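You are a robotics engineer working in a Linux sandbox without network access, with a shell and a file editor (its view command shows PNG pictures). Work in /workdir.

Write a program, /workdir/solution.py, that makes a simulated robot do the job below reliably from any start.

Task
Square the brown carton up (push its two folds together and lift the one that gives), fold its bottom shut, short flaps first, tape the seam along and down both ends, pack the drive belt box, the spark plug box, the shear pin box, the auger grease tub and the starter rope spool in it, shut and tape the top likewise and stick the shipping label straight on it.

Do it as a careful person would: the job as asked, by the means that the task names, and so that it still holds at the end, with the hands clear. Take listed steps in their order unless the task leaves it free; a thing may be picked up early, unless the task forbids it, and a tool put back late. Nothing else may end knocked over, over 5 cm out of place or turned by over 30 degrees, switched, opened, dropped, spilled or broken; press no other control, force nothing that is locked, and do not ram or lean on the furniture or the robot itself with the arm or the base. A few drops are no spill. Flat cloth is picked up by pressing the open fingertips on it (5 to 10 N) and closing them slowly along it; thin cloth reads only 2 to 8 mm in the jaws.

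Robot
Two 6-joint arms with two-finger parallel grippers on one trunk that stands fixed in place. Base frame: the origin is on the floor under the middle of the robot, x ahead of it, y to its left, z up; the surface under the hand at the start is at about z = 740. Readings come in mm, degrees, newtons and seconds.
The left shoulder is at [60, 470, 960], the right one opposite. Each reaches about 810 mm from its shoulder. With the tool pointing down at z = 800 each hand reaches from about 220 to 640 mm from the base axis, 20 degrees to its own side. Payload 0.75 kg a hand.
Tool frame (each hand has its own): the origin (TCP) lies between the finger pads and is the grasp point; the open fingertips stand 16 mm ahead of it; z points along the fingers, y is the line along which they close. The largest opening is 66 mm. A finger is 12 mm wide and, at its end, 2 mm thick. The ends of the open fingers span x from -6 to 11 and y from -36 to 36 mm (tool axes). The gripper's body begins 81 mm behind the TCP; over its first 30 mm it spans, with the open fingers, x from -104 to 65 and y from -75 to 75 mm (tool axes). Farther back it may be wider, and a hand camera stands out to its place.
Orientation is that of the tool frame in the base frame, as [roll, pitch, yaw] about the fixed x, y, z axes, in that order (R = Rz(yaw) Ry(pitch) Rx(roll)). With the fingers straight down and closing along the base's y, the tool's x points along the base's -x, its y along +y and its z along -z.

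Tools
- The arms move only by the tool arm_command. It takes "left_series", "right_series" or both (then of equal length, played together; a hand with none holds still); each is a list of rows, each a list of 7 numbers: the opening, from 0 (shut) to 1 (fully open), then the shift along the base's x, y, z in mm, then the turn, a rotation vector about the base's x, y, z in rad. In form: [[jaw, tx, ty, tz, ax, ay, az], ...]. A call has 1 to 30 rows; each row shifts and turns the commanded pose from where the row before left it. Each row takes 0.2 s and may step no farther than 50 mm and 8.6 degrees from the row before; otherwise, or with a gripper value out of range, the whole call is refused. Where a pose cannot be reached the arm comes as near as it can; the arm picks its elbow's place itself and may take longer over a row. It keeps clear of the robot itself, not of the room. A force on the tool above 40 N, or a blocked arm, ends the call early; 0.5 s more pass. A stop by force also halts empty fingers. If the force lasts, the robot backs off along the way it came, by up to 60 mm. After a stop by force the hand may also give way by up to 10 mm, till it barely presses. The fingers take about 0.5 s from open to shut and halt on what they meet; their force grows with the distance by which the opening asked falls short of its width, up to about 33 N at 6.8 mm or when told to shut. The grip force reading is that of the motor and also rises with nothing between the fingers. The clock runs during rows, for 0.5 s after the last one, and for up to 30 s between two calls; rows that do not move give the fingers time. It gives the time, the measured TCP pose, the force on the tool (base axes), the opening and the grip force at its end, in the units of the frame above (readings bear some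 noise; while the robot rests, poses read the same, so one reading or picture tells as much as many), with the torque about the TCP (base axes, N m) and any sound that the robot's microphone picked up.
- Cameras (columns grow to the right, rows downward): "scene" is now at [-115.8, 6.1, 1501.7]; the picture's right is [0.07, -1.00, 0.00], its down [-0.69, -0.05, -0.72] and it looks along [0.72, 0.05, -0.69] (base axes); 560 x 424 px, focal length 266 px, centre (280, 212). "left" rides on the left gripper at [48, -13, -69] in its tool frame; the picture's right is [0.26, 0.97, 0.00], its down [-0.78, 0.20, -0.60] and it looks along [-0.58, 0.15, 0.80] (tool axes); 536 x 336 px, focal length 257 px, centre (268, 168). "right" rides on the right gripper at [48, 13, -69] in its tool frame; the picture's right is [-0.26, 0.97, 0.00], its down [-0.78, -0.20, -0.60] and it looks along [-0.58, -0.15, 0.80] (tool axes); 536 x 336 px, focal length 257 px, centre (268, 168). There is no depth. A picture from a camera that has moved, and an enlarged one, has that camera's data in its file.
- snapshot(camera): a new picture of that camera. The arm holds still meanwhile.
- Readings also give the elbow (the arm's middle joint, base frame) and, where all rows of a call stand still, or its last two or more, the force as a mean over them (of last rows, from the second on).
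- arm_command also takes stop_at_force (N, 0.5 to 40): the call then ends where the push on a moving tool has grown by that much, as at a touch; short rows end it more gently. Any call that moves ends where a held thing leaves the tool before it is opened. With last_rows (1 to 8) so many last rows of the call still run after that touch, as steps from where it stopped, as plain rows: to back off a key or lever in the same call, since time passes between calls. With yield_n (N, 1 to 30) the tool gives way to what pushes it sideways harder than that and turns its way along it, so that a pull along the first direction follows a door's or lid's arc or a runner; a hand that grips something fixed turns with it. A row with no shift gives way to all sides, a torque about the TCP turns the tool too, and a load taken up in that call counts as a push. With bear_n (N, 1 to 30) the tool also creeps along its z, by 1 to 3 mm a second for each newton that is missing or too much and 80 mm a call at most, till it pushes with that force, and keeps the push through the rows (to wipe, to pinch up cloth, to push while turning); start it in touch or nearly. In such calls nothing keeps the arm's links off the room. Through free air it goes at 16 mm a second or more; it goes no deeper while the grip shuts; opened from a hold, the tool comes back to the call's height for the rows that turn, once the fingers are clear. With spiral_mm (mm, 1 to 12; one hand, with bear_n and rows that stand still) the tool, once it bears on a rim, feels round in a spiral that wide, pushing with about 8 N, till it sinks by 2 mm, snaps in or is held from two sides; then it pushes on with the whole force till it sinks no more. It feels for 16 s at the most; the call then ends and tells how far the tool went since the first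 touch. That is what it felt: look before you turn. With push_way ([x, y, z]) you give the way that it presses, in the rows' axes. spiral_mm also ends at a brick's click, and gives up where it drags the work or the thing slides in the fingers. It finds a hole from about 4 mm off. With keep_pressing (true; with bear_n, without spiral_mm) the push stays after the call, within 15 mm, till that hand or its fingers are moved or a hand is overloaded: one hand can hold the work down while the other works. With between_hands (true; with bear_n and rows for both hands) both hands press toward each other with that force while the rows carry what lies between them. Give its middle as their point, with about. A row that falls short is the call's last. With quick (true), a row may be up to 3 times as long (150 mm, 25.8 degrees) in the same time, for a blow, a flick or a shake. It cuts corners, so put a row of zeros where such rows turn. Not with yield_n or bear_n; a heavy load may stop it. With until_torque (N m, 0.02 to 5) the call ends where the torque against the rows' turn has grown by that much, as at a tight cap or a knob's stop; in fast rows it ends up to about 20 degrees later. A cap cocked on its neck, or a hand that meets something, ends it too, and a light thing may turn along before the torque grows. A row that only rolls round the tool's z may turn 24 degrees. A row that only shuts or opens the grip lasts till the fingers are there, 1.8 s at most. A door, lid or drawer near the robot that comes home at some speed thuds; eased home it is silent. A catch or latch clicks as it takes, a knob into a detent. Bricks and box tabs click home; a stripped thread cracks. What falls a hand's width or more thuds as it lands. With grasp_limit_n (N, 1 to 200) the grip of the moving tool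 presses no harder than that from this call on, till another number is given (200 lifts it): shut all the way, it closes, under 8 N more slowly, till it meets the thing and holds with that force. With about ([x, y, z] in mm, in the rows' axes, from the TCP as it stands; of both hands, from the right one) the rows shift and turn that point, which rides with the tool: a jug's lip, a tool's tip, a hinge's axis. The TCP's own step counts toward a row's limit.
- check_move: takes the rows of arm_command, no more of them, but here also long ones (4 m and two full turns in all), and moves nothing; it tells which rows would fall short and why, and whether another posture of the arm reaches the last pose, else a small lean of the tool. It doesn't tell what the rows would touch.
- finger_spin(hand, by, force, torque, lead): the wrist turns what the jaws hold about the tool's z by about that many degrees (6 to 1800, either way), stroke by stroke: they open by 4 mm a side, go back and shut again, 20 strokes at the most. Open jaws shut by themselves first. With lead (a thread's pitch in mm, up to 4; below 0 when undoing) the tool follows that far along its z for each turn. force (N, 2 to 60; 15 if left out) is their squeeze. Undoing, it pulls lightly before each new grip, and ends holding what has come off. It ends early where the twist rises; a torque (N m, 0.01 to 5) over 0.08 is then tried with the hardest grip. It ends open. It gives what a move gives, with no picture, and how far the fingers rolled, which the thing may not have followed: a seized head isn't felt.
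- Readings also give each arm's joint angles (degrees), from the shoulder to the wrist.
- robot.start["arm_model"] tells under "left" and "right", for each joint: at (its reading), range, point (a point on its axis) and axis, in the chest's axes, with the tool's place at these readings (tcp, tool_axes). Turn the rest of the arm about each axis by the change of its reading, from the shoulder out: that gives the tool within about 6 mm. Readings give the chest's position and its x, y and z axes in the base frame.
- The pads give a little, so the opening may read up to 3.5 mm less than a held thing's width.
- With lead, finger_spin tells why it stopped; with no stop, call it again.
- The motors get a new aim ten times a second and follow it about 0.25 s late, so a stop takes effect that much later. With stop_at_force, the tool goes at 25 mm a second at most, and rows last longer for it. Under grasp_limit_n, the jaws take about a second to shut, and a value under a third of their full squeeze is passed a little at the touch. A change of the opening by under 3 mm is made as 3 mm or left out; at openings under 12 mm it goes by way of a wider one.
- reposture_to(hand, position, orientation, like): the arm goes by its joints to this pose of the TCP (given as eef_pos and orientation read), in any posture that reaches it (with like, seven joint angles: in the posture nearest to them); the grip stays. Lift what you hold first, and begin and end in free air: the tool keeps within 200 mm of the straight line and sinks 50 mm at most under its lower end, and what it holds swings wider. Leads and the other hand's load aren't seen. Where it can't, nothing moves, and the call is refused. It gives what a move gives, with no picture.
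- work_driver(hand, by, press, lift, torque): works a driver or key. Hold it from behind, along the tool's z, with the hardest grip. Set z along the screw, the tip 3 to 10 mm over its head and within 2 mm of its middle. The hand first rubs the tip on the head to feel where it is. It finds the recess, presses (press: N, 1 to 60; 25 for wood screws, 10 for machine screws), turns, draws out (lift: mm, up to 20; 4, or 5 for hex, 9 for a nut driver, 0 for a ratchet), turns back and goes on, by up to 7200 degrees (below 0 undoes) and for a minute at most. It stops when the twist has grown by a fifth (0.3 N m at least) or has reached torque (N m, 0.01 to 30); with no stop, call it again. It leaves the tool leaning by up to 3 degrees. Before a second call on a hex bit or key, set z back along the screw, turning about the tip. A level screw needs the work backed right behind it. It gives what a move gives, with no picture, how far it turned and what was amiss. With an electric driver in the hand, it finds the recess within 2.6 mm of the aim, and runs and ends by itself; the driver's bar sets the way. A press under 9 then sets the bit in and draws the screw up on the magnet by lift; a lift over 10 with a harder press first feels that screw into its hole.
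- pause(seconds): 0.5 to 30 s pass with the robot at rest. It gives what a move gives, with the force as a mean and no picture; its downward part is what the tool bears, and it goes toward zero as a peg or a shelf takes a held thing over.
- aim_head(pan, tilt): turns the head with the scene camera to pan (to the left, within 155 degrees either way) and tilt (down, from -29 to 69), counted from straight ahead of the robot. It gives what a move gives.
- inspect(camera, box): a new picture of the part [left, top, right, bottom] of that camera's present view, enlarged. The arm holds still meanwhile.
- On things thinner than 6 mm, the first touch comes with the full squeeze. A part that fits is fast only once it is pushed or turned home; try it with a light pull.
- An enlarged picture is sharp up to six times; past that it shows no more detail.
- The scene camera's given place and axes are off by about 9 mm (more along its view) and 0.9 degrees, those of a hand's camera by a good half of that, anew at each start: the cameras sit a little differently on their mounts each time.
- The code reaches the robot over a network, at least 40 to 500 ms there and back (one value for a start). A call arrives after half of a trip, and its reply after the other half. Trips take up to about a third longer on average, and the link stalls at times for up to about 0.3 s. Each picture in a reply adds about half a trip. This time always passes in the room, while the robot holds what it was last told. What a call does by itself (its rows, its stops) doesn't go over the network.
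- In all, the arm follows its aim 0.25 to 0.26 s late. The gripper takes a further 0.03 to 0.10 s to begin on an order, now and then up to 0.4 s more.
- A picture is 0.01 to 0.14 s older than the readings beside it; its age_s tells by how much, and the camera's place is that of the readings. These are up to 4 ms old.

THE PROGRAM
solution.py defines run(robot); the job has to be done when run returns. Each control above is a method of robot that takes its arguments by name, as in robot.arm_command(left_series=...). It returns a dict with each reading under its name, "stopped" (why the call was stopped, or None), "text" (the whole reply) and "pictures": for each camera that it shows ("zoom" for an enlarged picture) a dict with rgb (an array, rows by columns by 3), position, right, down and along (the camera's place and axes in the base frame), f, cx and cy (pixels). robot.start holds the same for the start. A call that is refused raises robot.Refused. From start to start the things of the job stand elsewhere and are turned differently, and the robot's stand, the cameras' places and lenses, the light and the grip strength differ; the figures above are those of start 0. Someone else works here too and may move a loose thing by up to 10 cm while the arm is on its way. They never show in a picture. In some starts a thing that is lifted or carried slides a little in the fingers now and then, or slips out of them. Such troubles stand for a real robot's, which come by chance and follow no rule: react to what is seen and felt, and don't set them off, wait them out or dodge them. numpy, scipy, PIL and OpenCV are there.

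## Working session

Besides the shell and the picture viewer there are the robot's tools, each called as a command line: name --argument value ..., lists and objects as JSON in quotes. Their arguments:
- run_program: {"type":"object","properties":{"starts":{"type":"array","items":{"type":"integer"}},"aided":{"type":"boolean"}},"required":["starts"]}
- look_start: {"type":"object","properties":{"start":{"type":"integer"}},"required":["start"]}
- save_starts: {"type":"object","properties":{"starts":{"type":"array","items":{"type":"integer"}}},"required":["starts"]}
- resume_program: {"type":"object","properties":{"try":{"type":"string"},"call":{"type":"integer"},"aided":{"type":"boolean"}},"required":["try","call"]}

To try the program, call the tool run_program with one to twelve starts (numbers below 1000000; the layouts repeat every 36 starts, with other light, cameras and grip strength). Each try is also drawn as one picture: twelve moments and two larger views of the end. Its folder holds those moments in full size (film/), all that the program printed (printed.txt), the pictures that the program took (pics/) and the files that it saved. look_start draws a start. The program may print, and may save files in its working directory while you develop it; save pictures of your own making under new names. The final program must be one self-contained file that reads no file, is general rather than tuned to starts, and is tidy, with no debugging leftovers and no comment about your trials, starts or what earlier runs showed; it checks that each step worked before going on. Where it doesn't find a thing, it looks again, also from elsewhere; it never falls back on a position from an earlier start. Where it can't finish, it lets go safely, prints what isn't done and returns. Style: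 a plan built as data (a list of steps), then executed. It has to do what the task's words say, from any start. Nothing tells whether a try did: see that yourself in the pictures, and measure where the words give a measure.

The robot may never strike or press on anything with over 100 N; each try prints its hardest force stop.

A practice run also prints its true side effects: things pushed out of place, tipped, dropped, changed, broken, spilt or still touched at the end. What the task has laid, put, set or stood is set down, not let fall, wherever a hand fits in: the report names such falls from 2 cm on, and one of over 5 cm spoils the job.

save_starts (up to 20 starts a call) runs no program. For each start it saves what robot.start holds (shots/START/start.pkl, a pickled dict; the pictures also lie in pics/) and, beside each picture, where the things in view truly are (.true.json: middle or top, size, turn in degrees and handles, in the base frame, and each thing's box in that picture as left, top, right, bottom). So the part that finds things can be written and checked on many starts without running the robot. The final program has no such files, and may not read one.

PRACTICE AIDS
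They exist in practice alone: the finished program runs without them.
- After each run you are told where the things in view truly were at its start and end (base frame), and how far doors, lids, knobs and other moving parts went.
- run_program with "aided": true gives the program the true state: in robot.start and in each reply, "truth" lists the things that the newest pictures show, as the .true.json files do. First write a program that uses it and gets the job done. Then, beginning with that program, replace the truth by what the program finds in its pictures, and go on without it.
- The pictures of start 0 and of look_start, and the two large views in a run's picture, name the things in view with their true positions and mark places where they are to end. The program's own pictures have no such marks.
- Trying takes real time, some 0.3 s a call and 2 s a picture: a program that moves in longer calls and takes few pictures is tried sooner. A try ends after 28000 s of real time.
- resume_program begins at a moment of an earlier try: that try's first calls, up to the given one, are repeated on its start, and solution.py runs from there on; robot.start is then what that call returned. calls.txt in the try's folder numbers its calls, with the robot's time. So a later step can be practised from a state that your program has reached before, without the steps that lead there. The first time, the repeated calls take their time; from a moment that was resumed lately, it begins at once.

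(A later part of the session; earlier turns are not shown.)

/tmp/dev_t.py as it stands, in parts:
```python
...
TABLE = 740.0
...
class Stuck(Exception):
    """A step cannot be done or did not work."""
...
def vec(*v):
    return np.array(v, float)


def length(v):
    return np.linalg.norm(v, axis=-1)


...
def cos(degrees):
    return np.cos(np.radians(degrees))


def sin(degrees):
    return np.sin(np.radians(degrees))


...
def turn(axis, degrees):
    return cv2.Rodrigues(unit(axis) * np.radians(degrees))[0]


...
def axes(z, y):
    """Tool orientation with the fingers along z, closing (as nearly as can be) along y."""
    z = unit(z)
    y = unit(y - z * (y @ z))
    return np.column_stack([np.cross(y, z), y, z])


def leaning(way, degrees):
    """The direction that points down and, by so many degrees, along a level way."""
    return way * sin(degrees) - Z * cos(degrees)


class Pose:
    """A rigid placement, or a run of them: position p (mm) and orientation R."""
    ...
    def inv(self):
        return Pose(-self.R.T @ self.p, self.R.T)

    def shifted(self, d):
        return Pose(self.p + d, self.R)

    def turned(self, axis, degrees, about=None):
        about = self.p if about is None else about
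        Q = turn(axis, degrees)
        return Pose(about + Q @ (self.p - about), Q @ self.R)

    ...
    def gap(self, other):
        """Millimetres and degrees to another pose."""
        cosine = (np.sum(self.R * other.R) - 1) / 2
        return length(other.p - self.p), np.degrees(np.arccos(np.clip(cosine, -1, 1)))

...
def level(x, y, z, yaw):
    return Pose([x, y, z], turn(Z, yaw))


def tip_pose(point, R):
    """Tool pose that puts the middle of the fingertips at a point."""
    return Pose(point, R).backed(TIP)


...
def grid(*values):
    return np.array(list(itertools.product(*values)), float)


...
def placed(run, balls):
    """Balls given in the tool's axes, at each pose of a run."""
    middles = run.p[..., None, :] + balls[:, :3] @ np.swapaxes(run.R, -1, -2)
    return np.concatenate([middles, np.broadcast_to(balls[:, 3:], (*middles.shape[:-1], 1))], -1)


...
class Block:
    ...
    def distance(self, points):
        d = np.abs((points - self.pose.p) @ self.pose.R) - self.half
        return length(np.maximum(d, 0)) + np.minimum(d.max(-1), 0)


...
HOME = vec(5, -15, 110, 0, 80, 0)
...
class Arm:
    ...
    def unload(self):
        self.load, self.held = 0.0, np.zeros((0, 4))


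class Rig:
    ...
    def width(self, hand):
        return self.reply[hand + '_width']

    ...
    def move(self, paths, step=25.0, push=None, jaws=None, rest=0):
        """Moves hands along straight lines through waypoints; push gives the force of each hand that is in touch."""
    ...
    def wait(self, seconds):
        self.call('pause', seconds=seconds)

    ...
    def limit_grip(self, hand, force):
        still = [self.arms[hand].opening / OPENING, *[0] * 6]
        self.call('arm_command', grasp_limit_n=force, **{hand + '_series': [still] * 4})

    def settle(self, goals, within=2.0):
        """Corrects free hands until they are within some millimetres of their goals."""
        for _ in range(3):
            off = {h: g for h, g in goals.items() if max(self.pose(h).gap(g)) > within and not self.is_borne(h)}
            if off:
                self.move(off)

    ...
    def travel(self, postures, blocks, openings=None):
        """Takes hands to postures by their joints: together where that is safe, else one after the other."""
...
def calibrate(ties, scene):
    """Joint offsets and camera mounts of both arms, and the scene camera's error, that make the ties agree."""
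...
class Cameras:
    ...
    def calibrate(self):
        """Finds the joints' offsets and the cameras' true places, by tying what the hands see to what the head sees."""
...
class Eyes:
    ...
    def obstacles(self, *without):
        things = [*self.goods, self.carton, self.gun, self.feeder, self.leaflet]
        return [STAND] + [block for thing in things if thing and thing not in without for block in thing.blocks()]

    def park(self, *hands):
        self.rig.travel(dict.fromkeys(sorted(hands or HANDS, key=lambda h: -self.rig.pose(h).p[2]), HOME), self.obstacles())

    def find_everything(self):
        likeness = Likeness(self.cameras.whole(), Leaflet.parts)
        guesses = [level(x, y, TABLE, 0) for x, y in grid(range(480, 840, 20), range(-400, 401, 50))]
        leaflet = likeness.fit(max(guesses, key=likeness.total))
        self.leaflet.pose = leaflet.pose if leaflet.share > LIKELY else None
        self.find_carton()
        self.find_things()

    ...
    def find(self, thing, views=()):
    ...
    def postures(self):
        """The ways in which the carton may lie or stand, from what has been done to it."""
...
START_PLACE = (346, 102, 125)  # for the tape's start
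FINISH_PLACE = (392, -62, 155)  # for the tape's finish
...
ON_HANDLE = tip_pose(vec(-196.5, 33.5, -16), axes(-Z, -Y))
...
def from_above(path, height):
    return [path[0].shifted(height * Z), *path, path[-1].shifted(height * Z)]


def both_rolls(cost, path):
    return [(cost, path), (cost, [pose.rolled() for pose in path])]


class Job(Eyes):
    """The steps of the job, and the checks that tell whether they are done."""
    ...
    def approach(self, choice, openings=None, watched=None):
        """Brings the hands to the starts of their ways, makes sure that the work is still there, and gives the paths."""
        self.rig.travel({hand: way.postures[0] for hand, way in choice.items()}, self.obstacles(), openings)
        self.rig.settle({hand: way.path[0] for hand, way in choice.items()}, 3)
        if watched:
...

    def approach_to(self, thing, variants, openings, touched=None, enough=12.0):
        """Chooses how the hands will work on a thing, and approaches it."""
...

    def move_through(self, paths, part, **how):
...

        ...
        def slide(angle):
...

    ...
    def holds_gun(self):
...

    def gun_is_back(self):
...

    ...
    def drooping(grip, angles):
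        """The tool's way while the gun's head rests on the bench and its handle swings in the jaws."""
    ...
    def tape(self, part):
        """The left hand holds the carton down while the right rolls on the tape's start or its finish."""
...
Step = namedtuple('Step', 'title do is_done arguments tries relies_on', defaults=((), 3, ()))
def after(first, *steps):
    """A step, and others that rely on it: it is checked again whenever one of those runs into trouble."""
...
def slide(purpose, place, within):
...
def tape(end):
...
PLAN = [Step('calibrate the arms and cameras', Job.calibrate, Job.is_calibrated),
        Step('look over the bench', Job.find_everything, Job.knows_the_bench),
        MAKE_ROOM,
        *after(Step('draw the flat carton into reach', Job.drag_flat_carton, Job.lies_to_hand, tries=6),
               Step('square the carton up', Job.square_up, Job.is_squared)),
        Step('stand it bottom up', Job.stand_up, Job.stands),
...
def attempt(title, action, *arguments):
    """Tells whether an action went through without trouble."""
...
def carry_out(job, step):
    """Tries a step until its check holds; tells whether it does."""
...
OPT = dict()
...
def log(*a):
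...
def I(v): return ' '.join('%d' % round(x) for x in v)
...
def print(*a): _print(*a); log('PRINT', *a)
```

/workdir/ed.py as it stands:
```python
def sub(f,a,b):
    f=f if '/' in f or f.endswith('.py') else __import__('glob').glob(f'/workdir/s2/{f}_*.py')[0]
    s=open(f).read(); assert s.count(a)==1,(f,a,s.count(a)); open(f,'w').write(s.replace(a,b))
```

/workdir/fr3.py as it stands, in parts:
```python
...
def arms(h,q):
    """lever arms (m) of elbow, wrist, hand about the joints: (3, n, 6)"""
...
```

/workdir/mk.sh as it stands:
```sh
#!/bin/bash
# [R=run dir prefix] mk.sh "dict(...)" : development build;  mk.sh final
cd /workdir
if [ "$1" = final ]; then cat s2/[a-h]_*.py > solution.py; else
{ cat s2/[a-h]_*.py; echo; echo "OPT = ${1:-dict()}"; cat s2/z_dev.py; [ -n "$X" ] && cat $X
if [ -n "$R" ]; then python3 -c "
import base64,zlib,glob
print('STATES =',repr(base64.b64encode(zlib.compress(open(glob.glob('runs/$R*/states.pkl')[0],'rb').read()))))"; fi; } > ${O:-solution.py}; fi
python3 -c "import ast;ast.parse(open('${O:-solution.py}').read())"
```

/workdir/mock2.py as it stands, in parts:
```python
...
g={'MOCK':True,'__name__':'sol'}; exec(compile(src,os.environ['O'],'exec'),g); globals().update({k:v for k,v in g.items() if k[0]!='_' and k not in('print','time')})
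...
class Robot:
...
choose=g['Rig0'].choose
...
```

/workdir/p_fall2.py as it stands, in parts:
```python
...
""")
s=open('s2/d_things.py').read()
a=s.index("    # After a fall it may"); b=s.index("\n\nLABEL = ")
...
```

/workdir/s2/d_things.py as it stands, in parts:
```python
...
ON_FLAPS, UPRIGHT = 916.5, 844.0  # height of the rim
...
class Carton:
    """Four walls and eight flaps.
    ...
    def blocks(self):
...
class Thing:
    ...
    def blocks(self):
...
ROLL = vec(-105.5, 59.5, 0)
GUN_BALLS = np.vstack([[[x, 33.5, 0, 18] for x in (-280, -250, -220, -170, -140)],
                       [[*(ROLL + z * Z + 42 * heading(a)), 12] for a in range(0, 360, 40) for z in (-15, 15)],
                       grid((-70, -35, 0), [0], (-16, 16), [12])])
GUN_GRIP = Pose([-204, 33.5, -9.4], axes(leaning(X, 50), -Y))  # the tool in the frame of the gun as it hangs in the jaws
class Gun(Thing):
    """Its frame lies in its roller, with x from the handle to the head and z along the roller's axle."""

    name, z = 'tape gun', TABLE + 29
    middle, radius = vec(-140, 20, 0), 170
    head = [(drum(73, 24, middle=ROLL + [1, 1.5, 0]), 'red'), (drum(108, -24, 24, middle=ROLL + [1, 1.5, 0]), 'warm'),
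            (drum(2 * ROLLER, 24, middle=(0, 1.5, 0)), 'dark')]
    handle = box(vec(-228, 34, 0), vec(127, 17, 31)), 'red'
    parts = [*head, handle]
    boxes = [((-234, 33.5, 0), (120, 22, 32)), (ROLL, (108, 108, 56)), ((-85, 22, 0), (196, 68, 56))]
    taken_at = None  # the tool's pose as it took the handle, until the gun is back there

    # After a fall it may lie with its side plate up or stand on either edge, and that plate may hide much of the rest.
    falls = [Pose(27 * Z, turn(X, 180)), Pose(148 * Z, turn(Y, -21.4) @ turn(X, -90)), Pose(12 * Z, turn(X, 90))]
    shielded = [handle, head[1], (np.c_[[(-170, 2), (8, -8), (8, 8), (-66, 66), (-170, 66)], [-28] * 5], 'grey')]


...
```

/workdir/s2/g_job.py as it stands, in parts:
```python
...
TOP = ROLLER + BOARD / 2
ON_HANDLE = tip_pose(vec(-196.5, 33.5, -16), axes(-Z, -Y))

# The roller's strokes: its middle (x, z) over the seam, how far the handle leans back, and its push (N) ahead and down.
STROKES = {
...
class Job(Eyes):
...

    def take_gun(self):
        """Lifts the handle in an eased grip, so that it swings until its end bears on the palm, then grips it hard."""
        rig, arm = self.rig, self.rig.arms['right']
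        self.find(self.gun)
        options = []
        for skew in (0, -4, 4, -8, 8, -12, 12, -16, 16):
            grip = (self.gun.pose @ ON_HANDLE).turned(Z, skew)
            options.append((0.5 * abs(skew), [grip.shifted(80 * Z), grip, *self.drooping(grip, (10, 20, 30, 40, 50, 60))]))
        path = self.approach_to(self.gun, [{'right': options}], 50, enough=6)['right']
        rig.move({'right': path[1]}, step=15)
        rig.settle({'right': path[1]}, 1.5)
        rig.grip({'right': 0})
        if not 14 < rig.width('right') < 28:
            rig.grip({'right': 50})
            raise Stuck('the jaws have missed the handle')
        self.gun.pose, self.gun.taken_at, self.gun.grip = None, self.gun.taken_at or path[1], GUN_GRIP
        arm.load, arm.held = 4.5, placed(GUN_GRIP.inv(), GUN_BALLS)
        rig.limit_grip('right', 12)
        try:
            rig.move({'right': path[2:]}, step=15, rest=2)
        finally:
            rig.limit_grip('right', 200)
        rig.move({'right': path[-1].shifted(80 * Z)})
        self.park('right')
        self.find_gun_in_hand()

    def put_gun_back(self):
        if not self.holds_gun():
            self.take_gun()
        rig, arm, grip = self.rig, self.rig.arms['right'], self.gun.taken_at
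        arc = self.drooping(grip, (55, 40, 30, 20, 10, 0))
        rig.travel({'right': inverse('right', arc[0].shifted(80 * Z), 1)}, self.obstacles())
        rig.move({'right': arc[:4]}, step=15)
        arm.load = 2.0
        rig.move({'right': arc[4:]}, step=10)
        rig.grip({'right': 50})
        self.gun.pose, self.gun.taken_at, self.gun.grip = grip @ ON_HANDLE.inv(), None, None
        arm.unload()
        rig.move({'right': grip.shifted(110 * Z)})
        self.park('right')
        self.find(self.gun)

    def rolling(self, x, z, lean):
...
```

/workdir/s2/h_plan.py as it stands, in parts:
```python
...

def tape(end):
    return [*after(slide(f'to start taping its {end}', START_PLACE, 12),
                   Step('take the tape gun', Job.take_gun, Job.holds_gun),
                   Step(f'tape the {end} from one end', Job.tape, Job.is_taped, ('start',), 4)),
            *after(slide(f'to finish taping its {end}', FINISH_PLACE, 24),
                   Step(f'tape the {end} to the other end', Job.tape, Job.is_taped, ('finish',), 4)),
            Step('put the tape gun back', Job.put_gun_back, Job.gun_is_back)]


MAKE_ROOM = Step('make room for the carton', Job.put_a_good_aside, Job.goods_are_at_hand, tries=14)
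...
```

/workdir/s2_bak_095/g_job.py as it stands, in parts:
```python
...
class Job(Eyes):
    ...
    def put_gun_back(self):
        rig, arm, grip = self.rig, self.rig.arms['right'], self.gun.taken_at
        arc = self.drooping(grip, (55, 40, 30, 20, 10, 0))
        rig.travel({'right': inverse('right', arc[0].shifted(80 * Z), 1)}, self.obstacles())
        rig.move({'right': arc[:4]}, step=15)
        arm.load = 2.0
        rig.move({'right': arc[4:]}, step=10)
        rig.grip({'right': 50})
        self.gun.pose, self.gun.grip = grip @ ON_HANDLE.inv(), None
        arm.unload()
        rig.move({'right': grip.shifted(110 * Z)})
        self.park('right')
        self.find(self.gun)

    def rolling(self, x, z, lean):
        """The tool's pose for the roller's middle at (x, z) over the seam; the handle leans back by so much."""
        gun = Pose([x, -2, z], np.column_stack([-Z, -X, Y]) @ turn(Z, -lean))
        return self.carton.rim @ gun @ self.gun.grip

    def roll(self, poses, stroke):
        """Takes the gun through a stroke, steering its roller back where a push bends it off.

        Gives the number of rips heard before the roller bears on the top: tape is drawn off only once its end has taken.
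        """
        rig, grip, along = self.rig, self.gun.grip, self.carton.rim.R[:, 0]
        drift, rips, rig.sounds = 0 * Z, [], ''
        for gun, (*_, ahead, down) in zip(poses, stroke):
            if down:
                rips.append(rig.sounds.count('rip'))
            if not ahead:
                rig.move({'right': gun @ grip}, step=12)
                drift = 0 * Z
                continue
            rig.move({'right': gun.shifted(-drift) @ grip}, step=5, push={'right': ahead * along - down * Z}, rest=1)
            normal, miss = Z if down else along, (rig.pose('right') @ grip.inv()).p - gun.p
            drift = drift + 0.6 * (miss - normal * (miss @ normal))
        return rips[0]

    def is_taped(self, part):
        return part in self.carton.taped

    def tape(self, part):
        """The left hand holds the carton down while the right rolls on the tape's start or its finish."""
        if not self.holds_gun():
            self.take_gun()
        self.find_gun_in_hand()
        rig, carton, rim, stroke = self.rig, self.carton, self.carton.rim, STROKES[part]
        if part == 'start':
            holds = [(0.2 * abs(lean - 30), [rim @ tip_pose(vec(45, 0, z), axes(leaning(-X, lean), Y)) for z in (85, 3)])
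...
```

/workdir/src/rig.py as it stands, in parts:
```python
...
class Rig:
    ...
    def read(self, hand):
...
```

View /tmp/a.png

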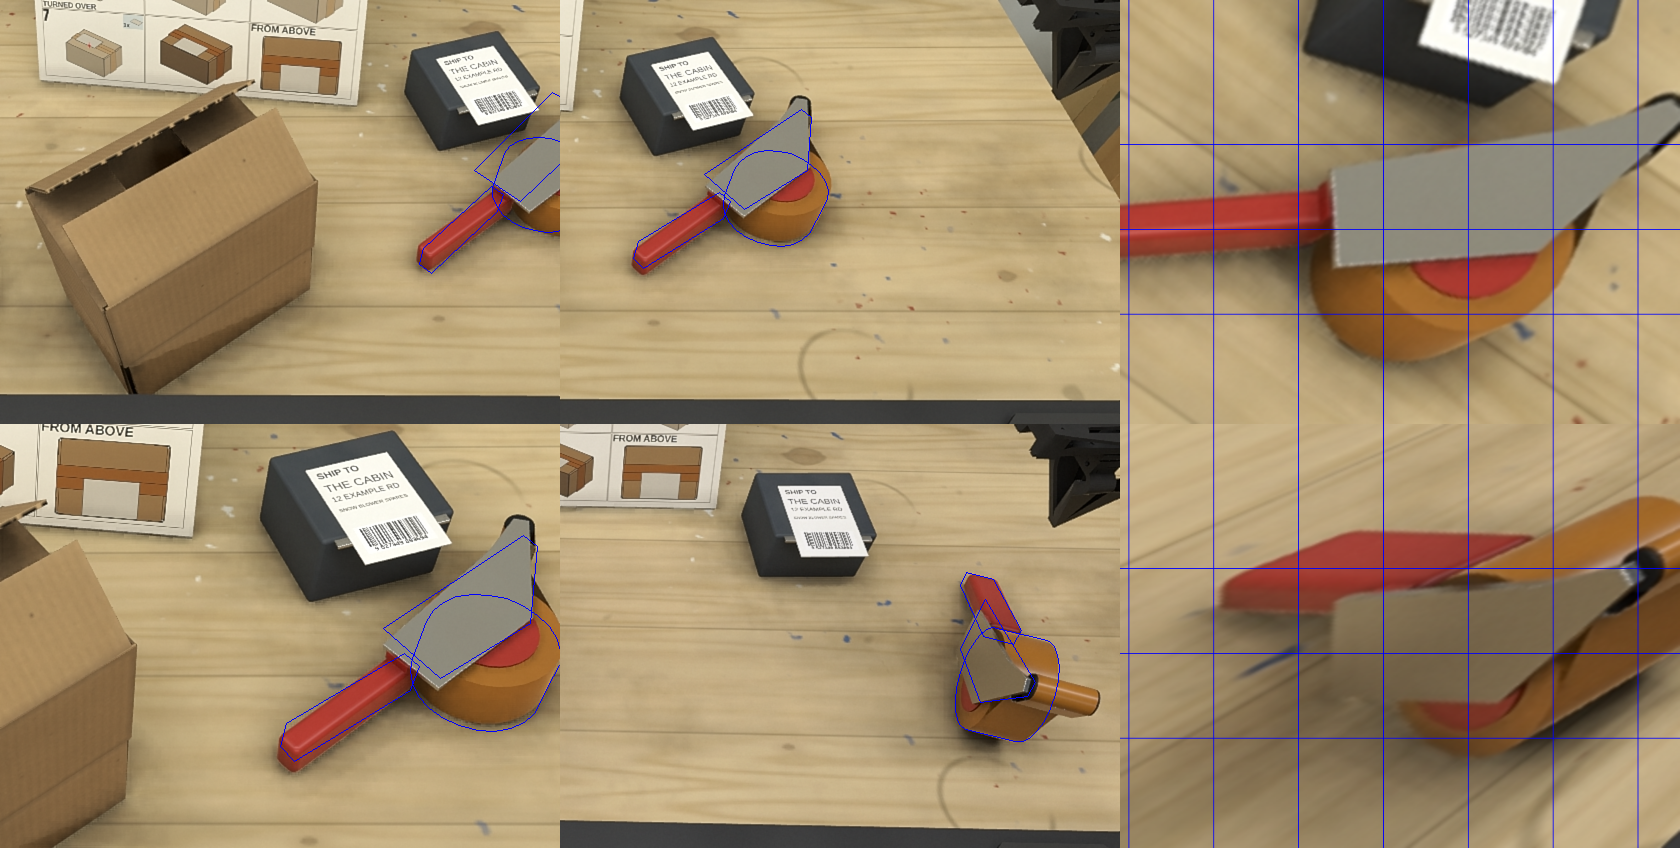

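```bash
cd /workdir && cat > p_fall3.py <<'EOF'
from ed import sub
s=open('s2/d_things.py').read()
a=s.index("    # After a fall it may"); b=s.index("\n\nLABEL = ")
s=s[:a]+'''    # After a fall it may lie with its side plate up or stand on either edge, and that plate may hide much of the rest.
    falls = [Pose(27 * Z, turn(X, 180)), Pose(148 * Z, turn(Y, -21.4) @ turn(X, -90)), Pose(12 * Z, turn(Y, -7) @ turn(X, 90))]
    shielded = [handle, head[1], (np.c_[[(-178, 14), (8, -12), (12, 8), (-58, 70), (-178, 70)], [-28] * 5], 'grey')]
'''+s[b:]
open('s2/d_things.py','w').write(s)
sub('g', '''ON_HANDLE = tip_pose(vec(-196.5, 33.5, -16), axes(-Z, -Y))
''', '''ON_HANDLE = tip_pose(vec(-196.5, 33.5, -16), axes(-Z, -Y))
HANDLE_END = vec(-266, 33.5, 0)  # held there, the gun can hang straight down
''')
sub('g', '''    def take_gun(self):
        """Lifts the handle in an eased grip, so that it swings until its end bears on the palm, then grips it hard."""
        rig, arm = self.rig, self.rig.arms['right']
        self.find(self.gun)
        options = []
        for skew in (0, -4, 4, -8, 8, -12, 12, -16, 16):
            grip = (self.gun.pose @ ON_HANDLE).turned(Z, skew)
            options.append((0.5 * abs(skew), [grip.shifted(80 * Z), grip, *self.drooping(grip, (10, 20, 30, 40, 50, 60))]))
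        path = self.approach_to(self.gun, [{'right': options}], 50, enough=6)['right']
        rig.move({'right': path[1]}, step=15)
        rig.settle({'right': path[1]}, 1.5)
        rig.grip({'right': 0})
        if not 14 < rig.width('right') < 28:
            rig.grip({'right': 50})
            raise Stuck('the jaws have missed the handle')
        self.gun.pose, self.gun.taken_at, self.gun.grip = None, self.gun.taken_at or path[1], GUN_GRIP
        arm.load, arm.held = 4.5, placed(GUN_GRIP.inv(), GUN_BALLS)
        rig.limit_grip('right', 12)
        try:
            rig.move({'right': path[2:]}, step=15, rest=2)
        finally:
            rig.limit_grip('right', 200)
        rig.move({'right': path[-1].shifted(80 * Z)})
''', '''    def gun_ways(self):
        """Ways to take the gun as it lies."""
        options = []
        for skew in (0, -4, 4, -8, 8, -12, 12, -16, 16):
            grip = (self.gun.pose @ ON_HANDLE).turned(Z, skew)
            options.append((0.5 * abs(skew), [grip.shifted(80 * Z), grip, *self.drooping(grip, (10, 20, 30, 40, 50, 60))]))
        return self.rig.ways('right', options, self.obstacles(self.gun), self.gun.blocks(), 50, 6)

    def grip_handle(self, pose):
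        self.rig.move({'right': pose}, step=15)
        self.rig.settle({'right': pose}, 1.5)
        self.rig.grip({'right': 0})
        if not 14 < self.rig.width('right') < 28:
            self.rig.grip({'right': 50})
            raise Stuck('the jaws have missed the handle')

    def lift_handle(self, path, grip):
        """Lifts the handle in an eased grip, so that it can swing to where it will hang, then grips it hard."""
        rig, arm = self.rig, self.rig.arms['right']
        self.gun.pose, arm.load, arm.held = None, 4.5, placed(grip.inv(), GUN_BALLS)
        rig.limit_grip('right', 12)
        try:
            rig.move({'right': path}, step=15, rest=2)
        finally:
            rig.limit_grip('right', 200)

    def take_gun(self):
        """The gun swings in the jaws until the end of its handle bears on the palm."""
        rig = self.rig
        self.find(self.gun)
        ways = self.gun_ways()
        if not ways:
            raise Stuck('the tape gun cannot be taken as it lies')
        path = self.approach({'right': ways[0]}, {'right': 50}, self.gun)['right']
        self.grip_handle(path[1])
        self.gun.taken_at, self.gun.grip = self.gun.taken_at or path[1], GUN_GRIP
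        self.lift_handle(path[2:], GUN_GRIP)
        rig.move({'right': path[-1].shifted(80 * Z)})
''')
sub('g', '''        self.gun.pose, self.gun.taken_at, self.gun.grip = grip @ ON_HANDLE.inv(), None, None
        arm.unload()
        rig.move({'right': grip.shifted(110 * Z)})
        self.park('right')
        self.find(self.gun)
''', '''        self.gun.pose, self.gun.grip = grip @ ON_HANDLE.inv(), None
        arm.unload()
        rig.move({'right': grip.shifted(110 * Z)})
        self.park('right')
        self.find(self.gun)
        if all(grip.gap(self.gun.pose @ ON_HANDLE) < vec(35, 15)):
            self.gun.taken_at = None

    def gun_is_ready(self):
        return self.holds_gun() or self.gun_is_back() or bool(self.gun.pose and self.gun_ways())

    def right_gun(self):
        """Brings a gun that has fallen one move nearer to lying where and as it was found."""
        self.find(self.gun)
        if abs(self.gun.pose.R[2, 2]) < 0.5:
            self.tip_gun_over()
        elif not self.gun_is_ready():
            self.lay_gun_down()
        self.park('right')
        self.find(self.gun)

    def tip_gun_over(self):
        """Pushes a gun that stands on edge over where it has room, onto its side plate if it can."""
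        pose, others, options = self.gun.pose, self.obstacles(self.gun), []
        point = pose @ ROLL + 30 * Z
        for side in (-1, 1):
            way = side * pose.R[:, 2]
            landed = pose.turned(np.cross(Z, way), 90, vec(*point[:2], TABLE) + 26 * way) @ GUN_BALLS[:, :3]
            room = min(25, -self.cameras.field.distance(landed).max(), *(block.distance(landed).min() for block in others))
            for lean, sway in itertools.product((10, 30, 50), (0, -25, 25)):
                R = turn(way, sway) @ axes(leaning(way, lean), way)
                path = from_above([tip_pose(point + far * way, R) for far in (-45, 25)], 70)
                options += both_rolls(8 * side - room + 0.05 * (lean + abs(sway)), path)
        path = self.approach(self.rig.choose([{'right': options}], others, self.gun.blocks(), {'right': 0}), {'right': 0})
        self.move_through(path, 1, step=15)
        self.move_through(path, 2, step=6)
        self.move_through(path, 3)

    @staticmethod
    def swinging(pose, closing, leans, far):
        """The tool's way from over the end of a lying gun's handle down to it, and up until the gun hangs by it.

        The tool's lean goes from one angle to another; the head stays in its place if far is 1, and is dragged otherwise.
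        """
        ahead, path = pose.R[:, 0], []
        for angle, up in ((0, 70), *((angle, 0) for angle in range(0, 85, 12)), (84, 40)):
            swing = far * (278 * (1 - cos(angle)) + 29 * sin(angle)) * ahead + (278 * sin(angle) + 29 * (cos(angle) - 1)) * Z
            R = axes(leaning(ahead, np.interp(angle, (0, 60), leans)), closing * pose.R[:, 1])
            path.append(Pose(pose @ HANDLE_END + swing + up * Z, R))
        return path

    def lay_gun_down(self):
        """Lifts the gun by the end of its handle until it hangs, and lays it on its side plate in its place."""
        rig, gun, place, plans = self.rig, self.gun, self.gun.taken_at @ ON_HANDLE.inv(), []
        for closing in (1, -1):
            lifts = [(0.1 * abs(lean) + 0.1 * abs(last), self.swinging(gun.pose, closing, (lean, last), far))
                     for lean, last, far in grid((0, -25, 25, -45, 45), (0, -20, 20), (1, 0.6, 0.2))]
            lays = [(0.1 * length([x, y]), self.swinging(place.shifted(vec(x, y, 2)), closing, (lean, 30), 1.15))
                    for x, y, lean in grid((0, 40, 80), (0, -40, 40), (0, 20))]
            plans += itertools.product(*(rig.ways('right', options, self.obstacles(gun), gun.blocks() * (options is lifts), 50, 6)
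                                         for options in (lifts, lays)), [closing])
        if not plans:
            raise Stuck('there is no way to lay the tape gun down')
        lift, lay, closing = min(plans, key=lambda plan: plan[0].score + plan[1].score)
        self.grip_handle(self.approach({'right': lift}, {'right': 50})['right'][1])
        try:
            self.lift_handle(lift.path[2:], Pose(HANDLE_END, axes(X, closing * Y)))
            rig.travel({'right': lay.postures[-1]}, self.obstacles())
            rig.move({'right': lay.path[-2:3:-1]}, step=15)
            rig.arms['right'].load = 2.0
            rig.move({'right': lay.path[3:0:-1]}, step=10)
        finally:
            rig.grip({'right': 50})
            rig.arms['right'].unload()
        gun.pose = place
        rig.move({'right': lay.path[0]})
''')
sub('h', '''def tape(end):
    return [*after(slide(f'to start taping its {end}', START_PLACE, 12),
                   Step('take the tape gun', Job.take_gun, Job.holds_gun),
                   Step(f'tape the {end} from one end', Job.tape, Job.is_taped, ('start',), 4)),
            *after(slide(f'to finish taping its {end}', FINISH_PLACE, 24),
                   Step(f'tape the {end} to the other end', Job.tape, Job.is_taped, ('finish',), 4)),
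            Step('put the tape gun back', Job.put_gun_back, Job.gun_is_back)]
''', '''def tape(end):
    return after(Step('see that the tape gun lies ready', Job.right_gun, Job.gun_is_ready, tries=5),
                 *after(slide(f'to start taping its {end}', START_PLACE, 12),
                        Step('take the tape gun', Job.take_gun, Job.holds_gun, tries=4),
                        Step(f'tape the {end} from one end', Job.tape, Job.is_taped, ('start',), 5)),
                 *after(slide(f'to finish taping its {end}', FINISH_PLACE, 24),
                        Step(f'tape the {end} to the other end', Job.tape, Job.is_taped, ('finish',), 5)),
                 Step('put the tape gun back', Job.put_gun_back, Job.gun_is_back, tries=4))
''')
EOF
python3 p_fall3.py && cat > x_fall.py <<'EOF'
def experiment(job):
    rng = np.random.default_rng(int(abs(job.gun.pose.p[0]) * 1000) % 1000 + OPT.get('seed', 0))
    ready = next(s for s in PLAN if s.do is Job.right_gun); take = next(s for s in PLAN if s.title == 'take the tape gun')._replace(relies_on=(ready,))
    back = next(s for s in PLAN if s.title == 'put the tape gun back')
    def truth():
        t = job.rig.T.get('red tape gun'); return {k: t[k] for k in t if k in ('centre', 'yaw', 'tilt', 'handles')}
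    def est():
        P = job.gun.pose; return P and (I([*(P @ vec(-141.5, 50.5, 0)), P.yaw]), np.round(P.R[2], 2).tolist())
    for name in ('tip_gun_over', 'lay_gun_down'):
        def wrapper(s, m=getattr(Job, name), name=name):
            log('>>', name, est(), truth()); m(s)
        setattr(Job, name, wrapper)
    for k in range(OPT['cycles']):
        if not carry_out(job, take): print('TAKE FAILED'); return
        if k % 3:
            q = HOME + rng.uniform(-1, 1, 6) * vec(12, 8, 8, 25, 15, 100)
            with suppress(Stuck): job.rig.travel({'right': q}, job.obstacles())
        job.rig.grip({'right': 30}); job.rig.wait(1.5); job.rig.grip({'right': 0})
        attempt('draw back', job.recover)
        print('FELL', k, est(), truth())
        ok = carry_out(job, ready)
        print('READY', ok, est(), truth())
        if not ok: return
    print('BACK', carry_out(job, back), est(), truth())
EOF
cat mock2.py | head -80; awk 'length>126{print FILENAME": "FNR" "length}' s2/[a-h]_*.py
```

```text
"""kinematic dry run: python3 mock2.py starts..."""
import sys,pickle,os,time,subprocess
import numpy as np
from lay import layout
os.environ['O']='/tmp/mock_%d.py'%os.getpid(); subprocess.run(['./mk.sh',os.environ.get('OPT','dict()')]); src=open(os.environ['O']).read()
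g={'MOCK':True,'__name__':'sol'}; exec(compile(src,os.environ['O'],'exec'),g); globals().update({k:v for k,v in g.items() if k[0]!='_' and k not in('print','time')})
g['COMPLIANCE'][:]=0; g['FRICTION'][:]=0; g['SAG'][:]=0; g['FRICTION_GROWTH'][:]=0
g['PLAN'][:]=[p._replace(tries=p.tries if p.tries>5 else 2 if p.tries==5 else 1) for p in g['PLAN']]
import warnings; warnings.simplefilter('ignore')
def cal(s):
    for q in SURVEY_POSTURES: s.rig.travel(dict(zip(HANDS,np.array(q,float))),UNSEEN)
    s.rig.travel(dict.fromkeys(HANDS,HOME),UNSEEN); s.whole()
    c=s.rig.robot.T; c=true_carton({t['name']:t for t in c}).middle; x0=max(215,c[0]-175); y1=min(750,c[1]+752); s.field=s.bench=Block(Pose([(x0+800)/2,(y1-750)/2,TABLE]),(800-x0,y1+750,600))
g['Cameras0'].calibrate=cal
def m_everything(s):
    T=s.rig.T
    for t in (s.gun,s.feeder,*s.goods): t.pose=true_pose(s,t)
    C=true_carton(T); s.carton=Carton.lying(C.middle,C.rim.yaw); t=T['leaflet']; s.leaflet.pose=level(*t['centre'][:2],TABLE,t['yaw']+90)@Pose(-90*X)
    if os.environ.get('LOOK'): list(s.looks(s.gun,[]))
def m_find(s,t,views=()):
    t.packed=s.carton.holds(t.pose.p)
    if os.environ.get('LOOK') and t is s.goods[4] and s.carton.stands: list(s.looks(t,[]))
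for n,f in dict(find_everything=m_everything,find=m_find,find_things=lambda s:0,check_place=lambda s,*a:Pose(0*Z),find_carton=lambda s:0,find_gun_in_hand=lambda s:0,tape_lies=lambda s,p:True,
    label_waits=lambda s,h:False,find_label=lambda s:LABEL_PLACES[0],find_label_in_hand=lambda s:NOTHING,shows_in_carton=lambda s,x:True).items():
    old=getattr(Job,n); f.__name__=n; setattr(Job,n,f); PLAN[:]=[p._replace(do=f) if p.do is old else p for p in PLAN]
g['install']=lambda:0
def full_layout(k):
    T=layout(k); rng=np.random.default_rng(k)
    if os.path.exists(f'/workdir/truth/{k}.pkl'): return {'leaflet':dict(name='leaflet',centre=[[810,25],[800,-56],[755,132],[705,-132],[795,-60],[760,-44]][k]+[873],yaw=-90),**pickle.load(open(f'/workdir/truth/{k}.pkl','rb'))}
    t=T['brown carton inside']; y=np.radians(t['yaw']); c=vec(t['top'][0]-45*np.sin(y),t['top'][1]+45*np.cos(y),0)
    C=Carton.lying(c-75*heading(t['yaw']+180),t['yaw']+180)
    T={n:t for n,t in T.items() if 'carton' not in n}
    T['brown carton left wall']=dict(name='brown carton left wall',centre=C.wall(0)@(-50.5*Z),now=2)
    for s,n in enumerate(SIDE_NAMES):
        F=C.flap(s,0); T[f'brown carton {n} bottom flap']=dict(name=f'brown carton {n} bottom flap',now=0,pivot=F.p,centre=F@(38*Z),axis=F.R[:,0])
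    if 'red tape gun' not in T:
        L=vec(*T['shipping label']['centre']); y=min(-430,L[1]-150) if L[0]<620 else -440
        T['red tape gun']=dict(name='red tape gun',centre=[375,y,769],yaw=rng.uniform(-6,10),handles=[[0,0,0]])
    T.setdefault('leaflet',dict(name='leaflet',centre=[765,30,873],yaw=-90))
    for n,size,*_ in GOODS: T.setdefault(n,dict(name=n,centre=[300,540,740+size[2]/2],yaw=0,tilt=0))
    return T
class Robot:
    class Refused(Exception): pass
    def __init__(s,k):
        s.start=pickle.load(open(f'/workdir/shots/{k}/start.pkl','rb')); s.T=list(full_layout(k).values())
        s.q={h:np.delete(s.start[h+'_joint angles'],2) for h in HANDS}; s.w={h:66 for h in HANDS}; s.t=0
        s.pics=s.start['pictures']; s.start.update(s.reply())
    def reply(s,**k):
        r=dict(clock=s.t,text='',stopped=None,truth=s.T,pictures={},heard='rip')
        f=sys._getframe(); want=0
        while f:
            n=f.f_code.co_name
            if n in('transfer','set_down'): want=f.f_locals['good'].size[1]-2
            if n=='take_gun': want=20
            if n=='stand_up': want=2
            f=f.f_back
        for h in HANDS:
            P=forward(h,s.q[h])
            r.update({h+'_eef_pos':list(P.p),h+'_orientation':list(Rotation.from_matrix(P.R).as_euler('xyz',degrees=True)),h+'_joint angles':list(np.insert(s.q[h],2,0)),h+'_contact_force':[0,0,0],h+'_width':max(want,s.w[h]),h+'_finger_force':0})
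        r.update(k); return r
    def arm_command(s,**k):
        hs=[h for h in HANDS if h+'_series' in k]; n=len(k[hs[0]+'_series']); assert 0<n<=30
        for h in hs:
            P=forward(h,s.q[h])
            for r in k[h+'_series']:
                assert np.linalg.norm(r[1:4])<=50 and np.linalg.norm(r[4:])<=.1501
                P=Pose(P.p+r[1:4],from_rotvec(r[4:])@P.R); s.q[h]=s.q[h]+wrap(inverse(h,P,np.sign(s.q[h][4]))-s.q[h]); s.w[h]=66*r[0]
        s.t+=.8+.2*n; return s.reply()
    def reposture_to(s,hand,position,orientation,like):
        s.q[hand]=np.delete(like,2); s.t+=3; return s.reply()
    def pause(s,seconds): s.t+=seconds; return s.reply()
    def snapshot(s,camera): return s.reply(pictures={camera:s.pics[camera]})
    def inspect(s,camera,box): return s.reply(pictures={'zoom':s.pics[camera]})
    def aim_head(s,**k): return s.reply()
def why(rig,hand,options,blocks,touched=(),opening=66):
    best=None
    for cost,path in options:
        for bend in (1,-1):
            track=follow(hand,subdivide({hand:path},30,12)[hand],bend); f,b=rig.balls(hand,track,opening)
            sl=np.minimum(track-JOINT_LOW,JOINT_HIGH-track); i,j=np.unravel_index(sl.argmin(),sl.shape)
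s2/d_things.py: 189 127
s2/g_job.py: 692 130
```

```bash
cd /workdir && python3 - <<'EOF'
from ed import sub
sub('g','''            plans += itertools.product(*(rig.ways('right', options, self.obstacles(gun), gun.blocks() * (options is lifts), 50, 6)
                                         for options in (lifts, lays)), [closing])
''','''            ways = [rig.ways('right', options, self.obstacles(gun), gun.blocks(), 50, 6) for options in (lifts, lays)]
            plans += itertools.product(*ways, [closing])
''')
sub('d','''    falls = [Pose(27 * Z, turn(X, 180)), Pose(148 * Z, turn(Y, -21.4) @ turn(X, -90)), Pose(12 * Z, turn(Y, -7) @ turn(X, 90))]
''','''    falls = [Pose(z * Z, turn(Y, pitch) @ turn(X, roll)) for z, pitch, roll in ((27, 0, 180), (148, -21.4, -90), (12, -7, 90))]
''')
sub('d','''for z, pitch, roll in ((27, 0, 180), (148, -21.4, -90), (12, -7, 90))]''','''for z, pitch, roll in ((27, 0, 180), (148, -21, -90), (12, -7, 90))]''')
s=open('mock2.py').read()
s=s.replace("if n=='take_gun': want=20","if n in('take_gun','lay_gun_down'): want=20")
open('mock2.py','w').write(s)
EOF
sed -n 80,120p mock2.py; cat mockall.sh
```

```text
            sl=np.minimum(track-JOINT_LOW,JOINT_HIGH-track); i,j=np.unravel_index(sl.argmin(),sl.shape)
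            parts={f'q{j}@{i}/{len(track)}':sl.min()-1,'sing':(bend*track[:,4]).min()-12,'fing':clearance(f,blocks).min(),'bench':clearance(b,[BENCH]).min(),'body':clearance(b,blocks).min(),'touched':clearance(b,list(touched)).min(),'shoulder':clearance(b[:,:-8],[SHOULDERS[hand]]).min()}
            k=min(parts,key=parts.get)
            if k in('fing','body','touched') and (best is None or parts[k]>best[0]):
                bl=list(touched) if k=='touched' else blocks; B=f if k=='fing' else b
                D=np.array([x.distance(B[...,:3])-B[...,3] for x in bl]); a,i,j=np.unravel_index(D.argmin(),D.shape)
                parts[k+f' block[{I(bl[a].pose.p)}] step {i}/{len(track)} ball {j}/{B.shape[1]} [{I(B[i,j])}]']=parts.pop(k); k=min(parts,key=parts.get)
            if best is None or parts[k]>best[0]: best=round(float(parts[k]),1),k,cost,bend
    return best
choose=g['Rig0'].choose
def noted(s,*a,**k):
    try: c=choose(s,*a,**k)
    except Stuck:
        log('   why',sorted([[why(s,h,o,a[1],a[2],a[3][h])[:2] for h,o in v.items()] for v in a[0]],key=lambda r:-min(r)[0])[:3])
        raise
    log('   choice',{h:(round(w.margin),round(w.score),I(w.postures[0])) for h,w in c.items()}); return c
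g['Rig0'].choose=noted
if __name__=='__main__':
  for k in sys.argv[1:]:
    os.chdir('/workdir'); r=Robot(int(k)); os.makedirs(f'/tmp/mock/{k}',exist_ok=True); os.chdir(f'/tmp/mock/{k}'); open('log.txt','w').close(); t=time.time()
    print('--',k,flush=True); g['run'](r); print('   sim',round(r.t),'real',round(time.time()-t),flush=True)
#!/bin/bash
cd /workdir; (python3 mock2.py $(seq 0 17) > /tmp/m1.txt 2>&1 &  python3 mock2.py $(seq 18 35) > /tmp/m2.txt 2>&1; wait); cat /tmp/m1.txt /tmp/m2.txt | tr '\n' ' ' | sed 's/-- /\n/g' > /tmp/m.txt
grep -v "^[0-9]* ALL DONE" /tmp/m.txt | cut -c1-250; echo; echo done: $(grep -c "ALL DONE" /tmp/m.txt) label slides: $(grep -l "reach to label it" /tmp/mock/*/log.txt | xargs -I{} sh -c "grep -A1 'reach to label it' {} | tail -1" | grep -vc '^==')
```

```bash
cd /workdir && cat > mfall.py <<'EOF'
from mock2 import *
g['Rig0'].choose=choose
import collections
rng=np.random.default_rng(int(sys.argv[1])); stat=collections.Counter(); times=collections.defaultdict(list)
os.makedirs('/tmp/mock/f'+sys.argv[1],exist_ok=True)
for k in range(int(sys.argv[1]),36,2):
    os.chdir('/workdir'); r=Robot(k); os.chdir('/tmp/mock/f'+sys.argv[1]); job=Job(r); job.calibrate(); job.find_everything()
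    for good in job.goods: good.packed=True
    pl=[START_PLACE,FINISH_PLACE][k//2%2]; job.carton=Carton(level(*pl[:2],ON_FLAPS,pl[2]),90,[87,53,87,53],[0]*4)
    first=job.gun.pose; job.gun.taken_at=job.gun_ways()[0].path[1]
    for n in range(5):
        kind=rng.choice(['A','B','B','C','D']); tilt=dict(A=Pose(29*Z),B=Gun.falls[0],C=Gun.falls[1],D=Gun.falls[2])[kind]
        while True:
            P=level(0,0,TABLE,rng.uniform(0,360))@tilt; c=vec(rng.normal(420,60),rng.normal(-430,100),0); P=P.shifted(c-(P@vec(-141,50,0))*[1,1,0])
            if min(b.distance(P@GUN_BALLS[:,:3]).min() for b in job.obstacles(job.gun))>14 and job.cameras.field.distance(P@GUN_BALLS[:,:3]).max()<0: break
        job.gun.pose=P; t=time.time()
        if job.gun_is_ready(): stat[kind,'ready']+=1; continue
        try: job.right_gun(); stat[kind,'ok']+=1
        except Stuck as e:
            stat[kind,str(e)]+=1; print(k,kind,I([*c[:2],P.yaw]),'end',I(P@HANDLE_END),'place',I([*(first@HANDLE_END),first.yaw]),e); job.rig.arms['right'].unload(); job.gun.pose=P; attempt('p',job.park)
        times[kind].append(time.time()-t)
print(sorted(stat.items()),{k:(round(np.mean(v),1),round(max(v),1)) for k,v in times.items()})
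EOF
(python3 mfall.py 0 > /tmp/f0.txt 2>&1 & python3 mfall.py 1 > /tmp/f1.txt 2>&1; wait); cat /tmp/f0.txt /tmp/f1.txt | sed 's/np.str_//g; s/np.float64//g'
```

```text
34 B 526 -479 -164 end 650 -459 767 place 249 -537 769 -6 there is no way to lay the tape gun down
[((('A'), 'ok'), 1), ((('A'), 'ready'), 21), ((('B'), 'ok'), 25), ((('B'), 'there is no way to lay the tape gun down'), 1), ((('C'), 'ok'), 19), ((('D'), 'ok'), 23)] {('D'): ((0.1), 0.2), ('C'): ((0.1), 0.2), ('B'): ((0.4), 0.6), ('A'): ((0.4), 0.4)}
23 B 506 -493 -126 end 594 -402 767 place 253 -505 769 5 there is no way to lay the tape gun down
[((('A'), 'ok'), 1), ((('A'), 'ready'), 12), ((('B'), 'ok'), 42), ((('B'), 'there is no way to lay the tape gun down'), 1), ((('C'), 'ok'), 19), ((('D'), 'ok'), 15)] {('B'): ((0.4), 0.9), ('D'): ((0.1), 0.2), ('C'): ((0.1), 0.2), ('A'): ((0.8), 0.8)}
```

```bash
cd /workdir && python3 - <<'EOF'
from ed import sub
sub('g','''        rig, gun, place, plans = self.rig, self.gun, self.gun.taken_at @ ON_HANDLE.inv(), []
        for closing in (1, -1):
            lifts = [(0.1 * abs(lean) + 0.1 * abs(last), self.swinging(gun.pose, closing, (lean, last), far))
                     for lean, last, far in grid((0, -25, 25, -45, 45), (0, -20, 20), (1, 0.6, 0.2))]
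''','''        rig, gun, plans = self.rig, self.gun, []
        end, place = gun.pose @ HANDLE_END, gun.taken_at @ ON_HANDLE.inv()
        for closing in (1, -1):
            lifts = [(0.1 * abs(lean) + 0.1 * abs(last) + 0.3 * abs(skew),
                      self.swinging(gun.pose.turned(Z, skew, end), closing, (lean, last), far))
                     for lean, last, skew, far in grid((0, -25, 25, -45, 45), (0, -20, 20), (0, -18, 18), (1, 0.6, 0.2))]
''')
EOF
(python3 mfall.py 0 > /tmp/f0.txt 2>&1 & python3 mfall.py 1 > /tmp/f1.txt 2>&1; wait); cat /tmp/f0.txt /tmp/f1.txt | sed 's/np.str_//g; s/np.float64//g'; X=x_fall.py ./mk.sh "dict(until='make room for the carton',cycles=6)"
```

```text
34 B 526 -479 -164 end 650 -459 767 place 249 -537 769 -6 there is no way to lay the tape gun down
[((('A'), 'ok'), 1), ((('A'), 'ready'), 21), ((('B'), 'ok'), 25), ((('B'), 'there is no way to lay the tape gun down'), 1), ((('C'), 'ok'), 19), ((('D'), 'ok'), 23)] {('D'): ((0.1), 0.2), ('C'): ((0.1), 0.2), ('B'): ((0.7), 1.4), ('A'): ((0.7), 0.7)}
23 B 506 -493 -126 end 594 -402 767 place 253 -505 769 5 there is no way to lay the tape gun down
[((('A'), 'ok'), 1), ((('A'), 'ready'), 12), ((('B'), 'ok'), 42), ((('B'), 'there is no way to lay the tape gun down'), 1), ((('C'), 'ok'), 19), ((('D'), 'ok'), 15)] {('B'): ((0.6), 1.5), ('D'): ((0.1), 0.2), ('C'): ((0.1), 0.2), ('A'): ((1.5), 1.5)}
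```

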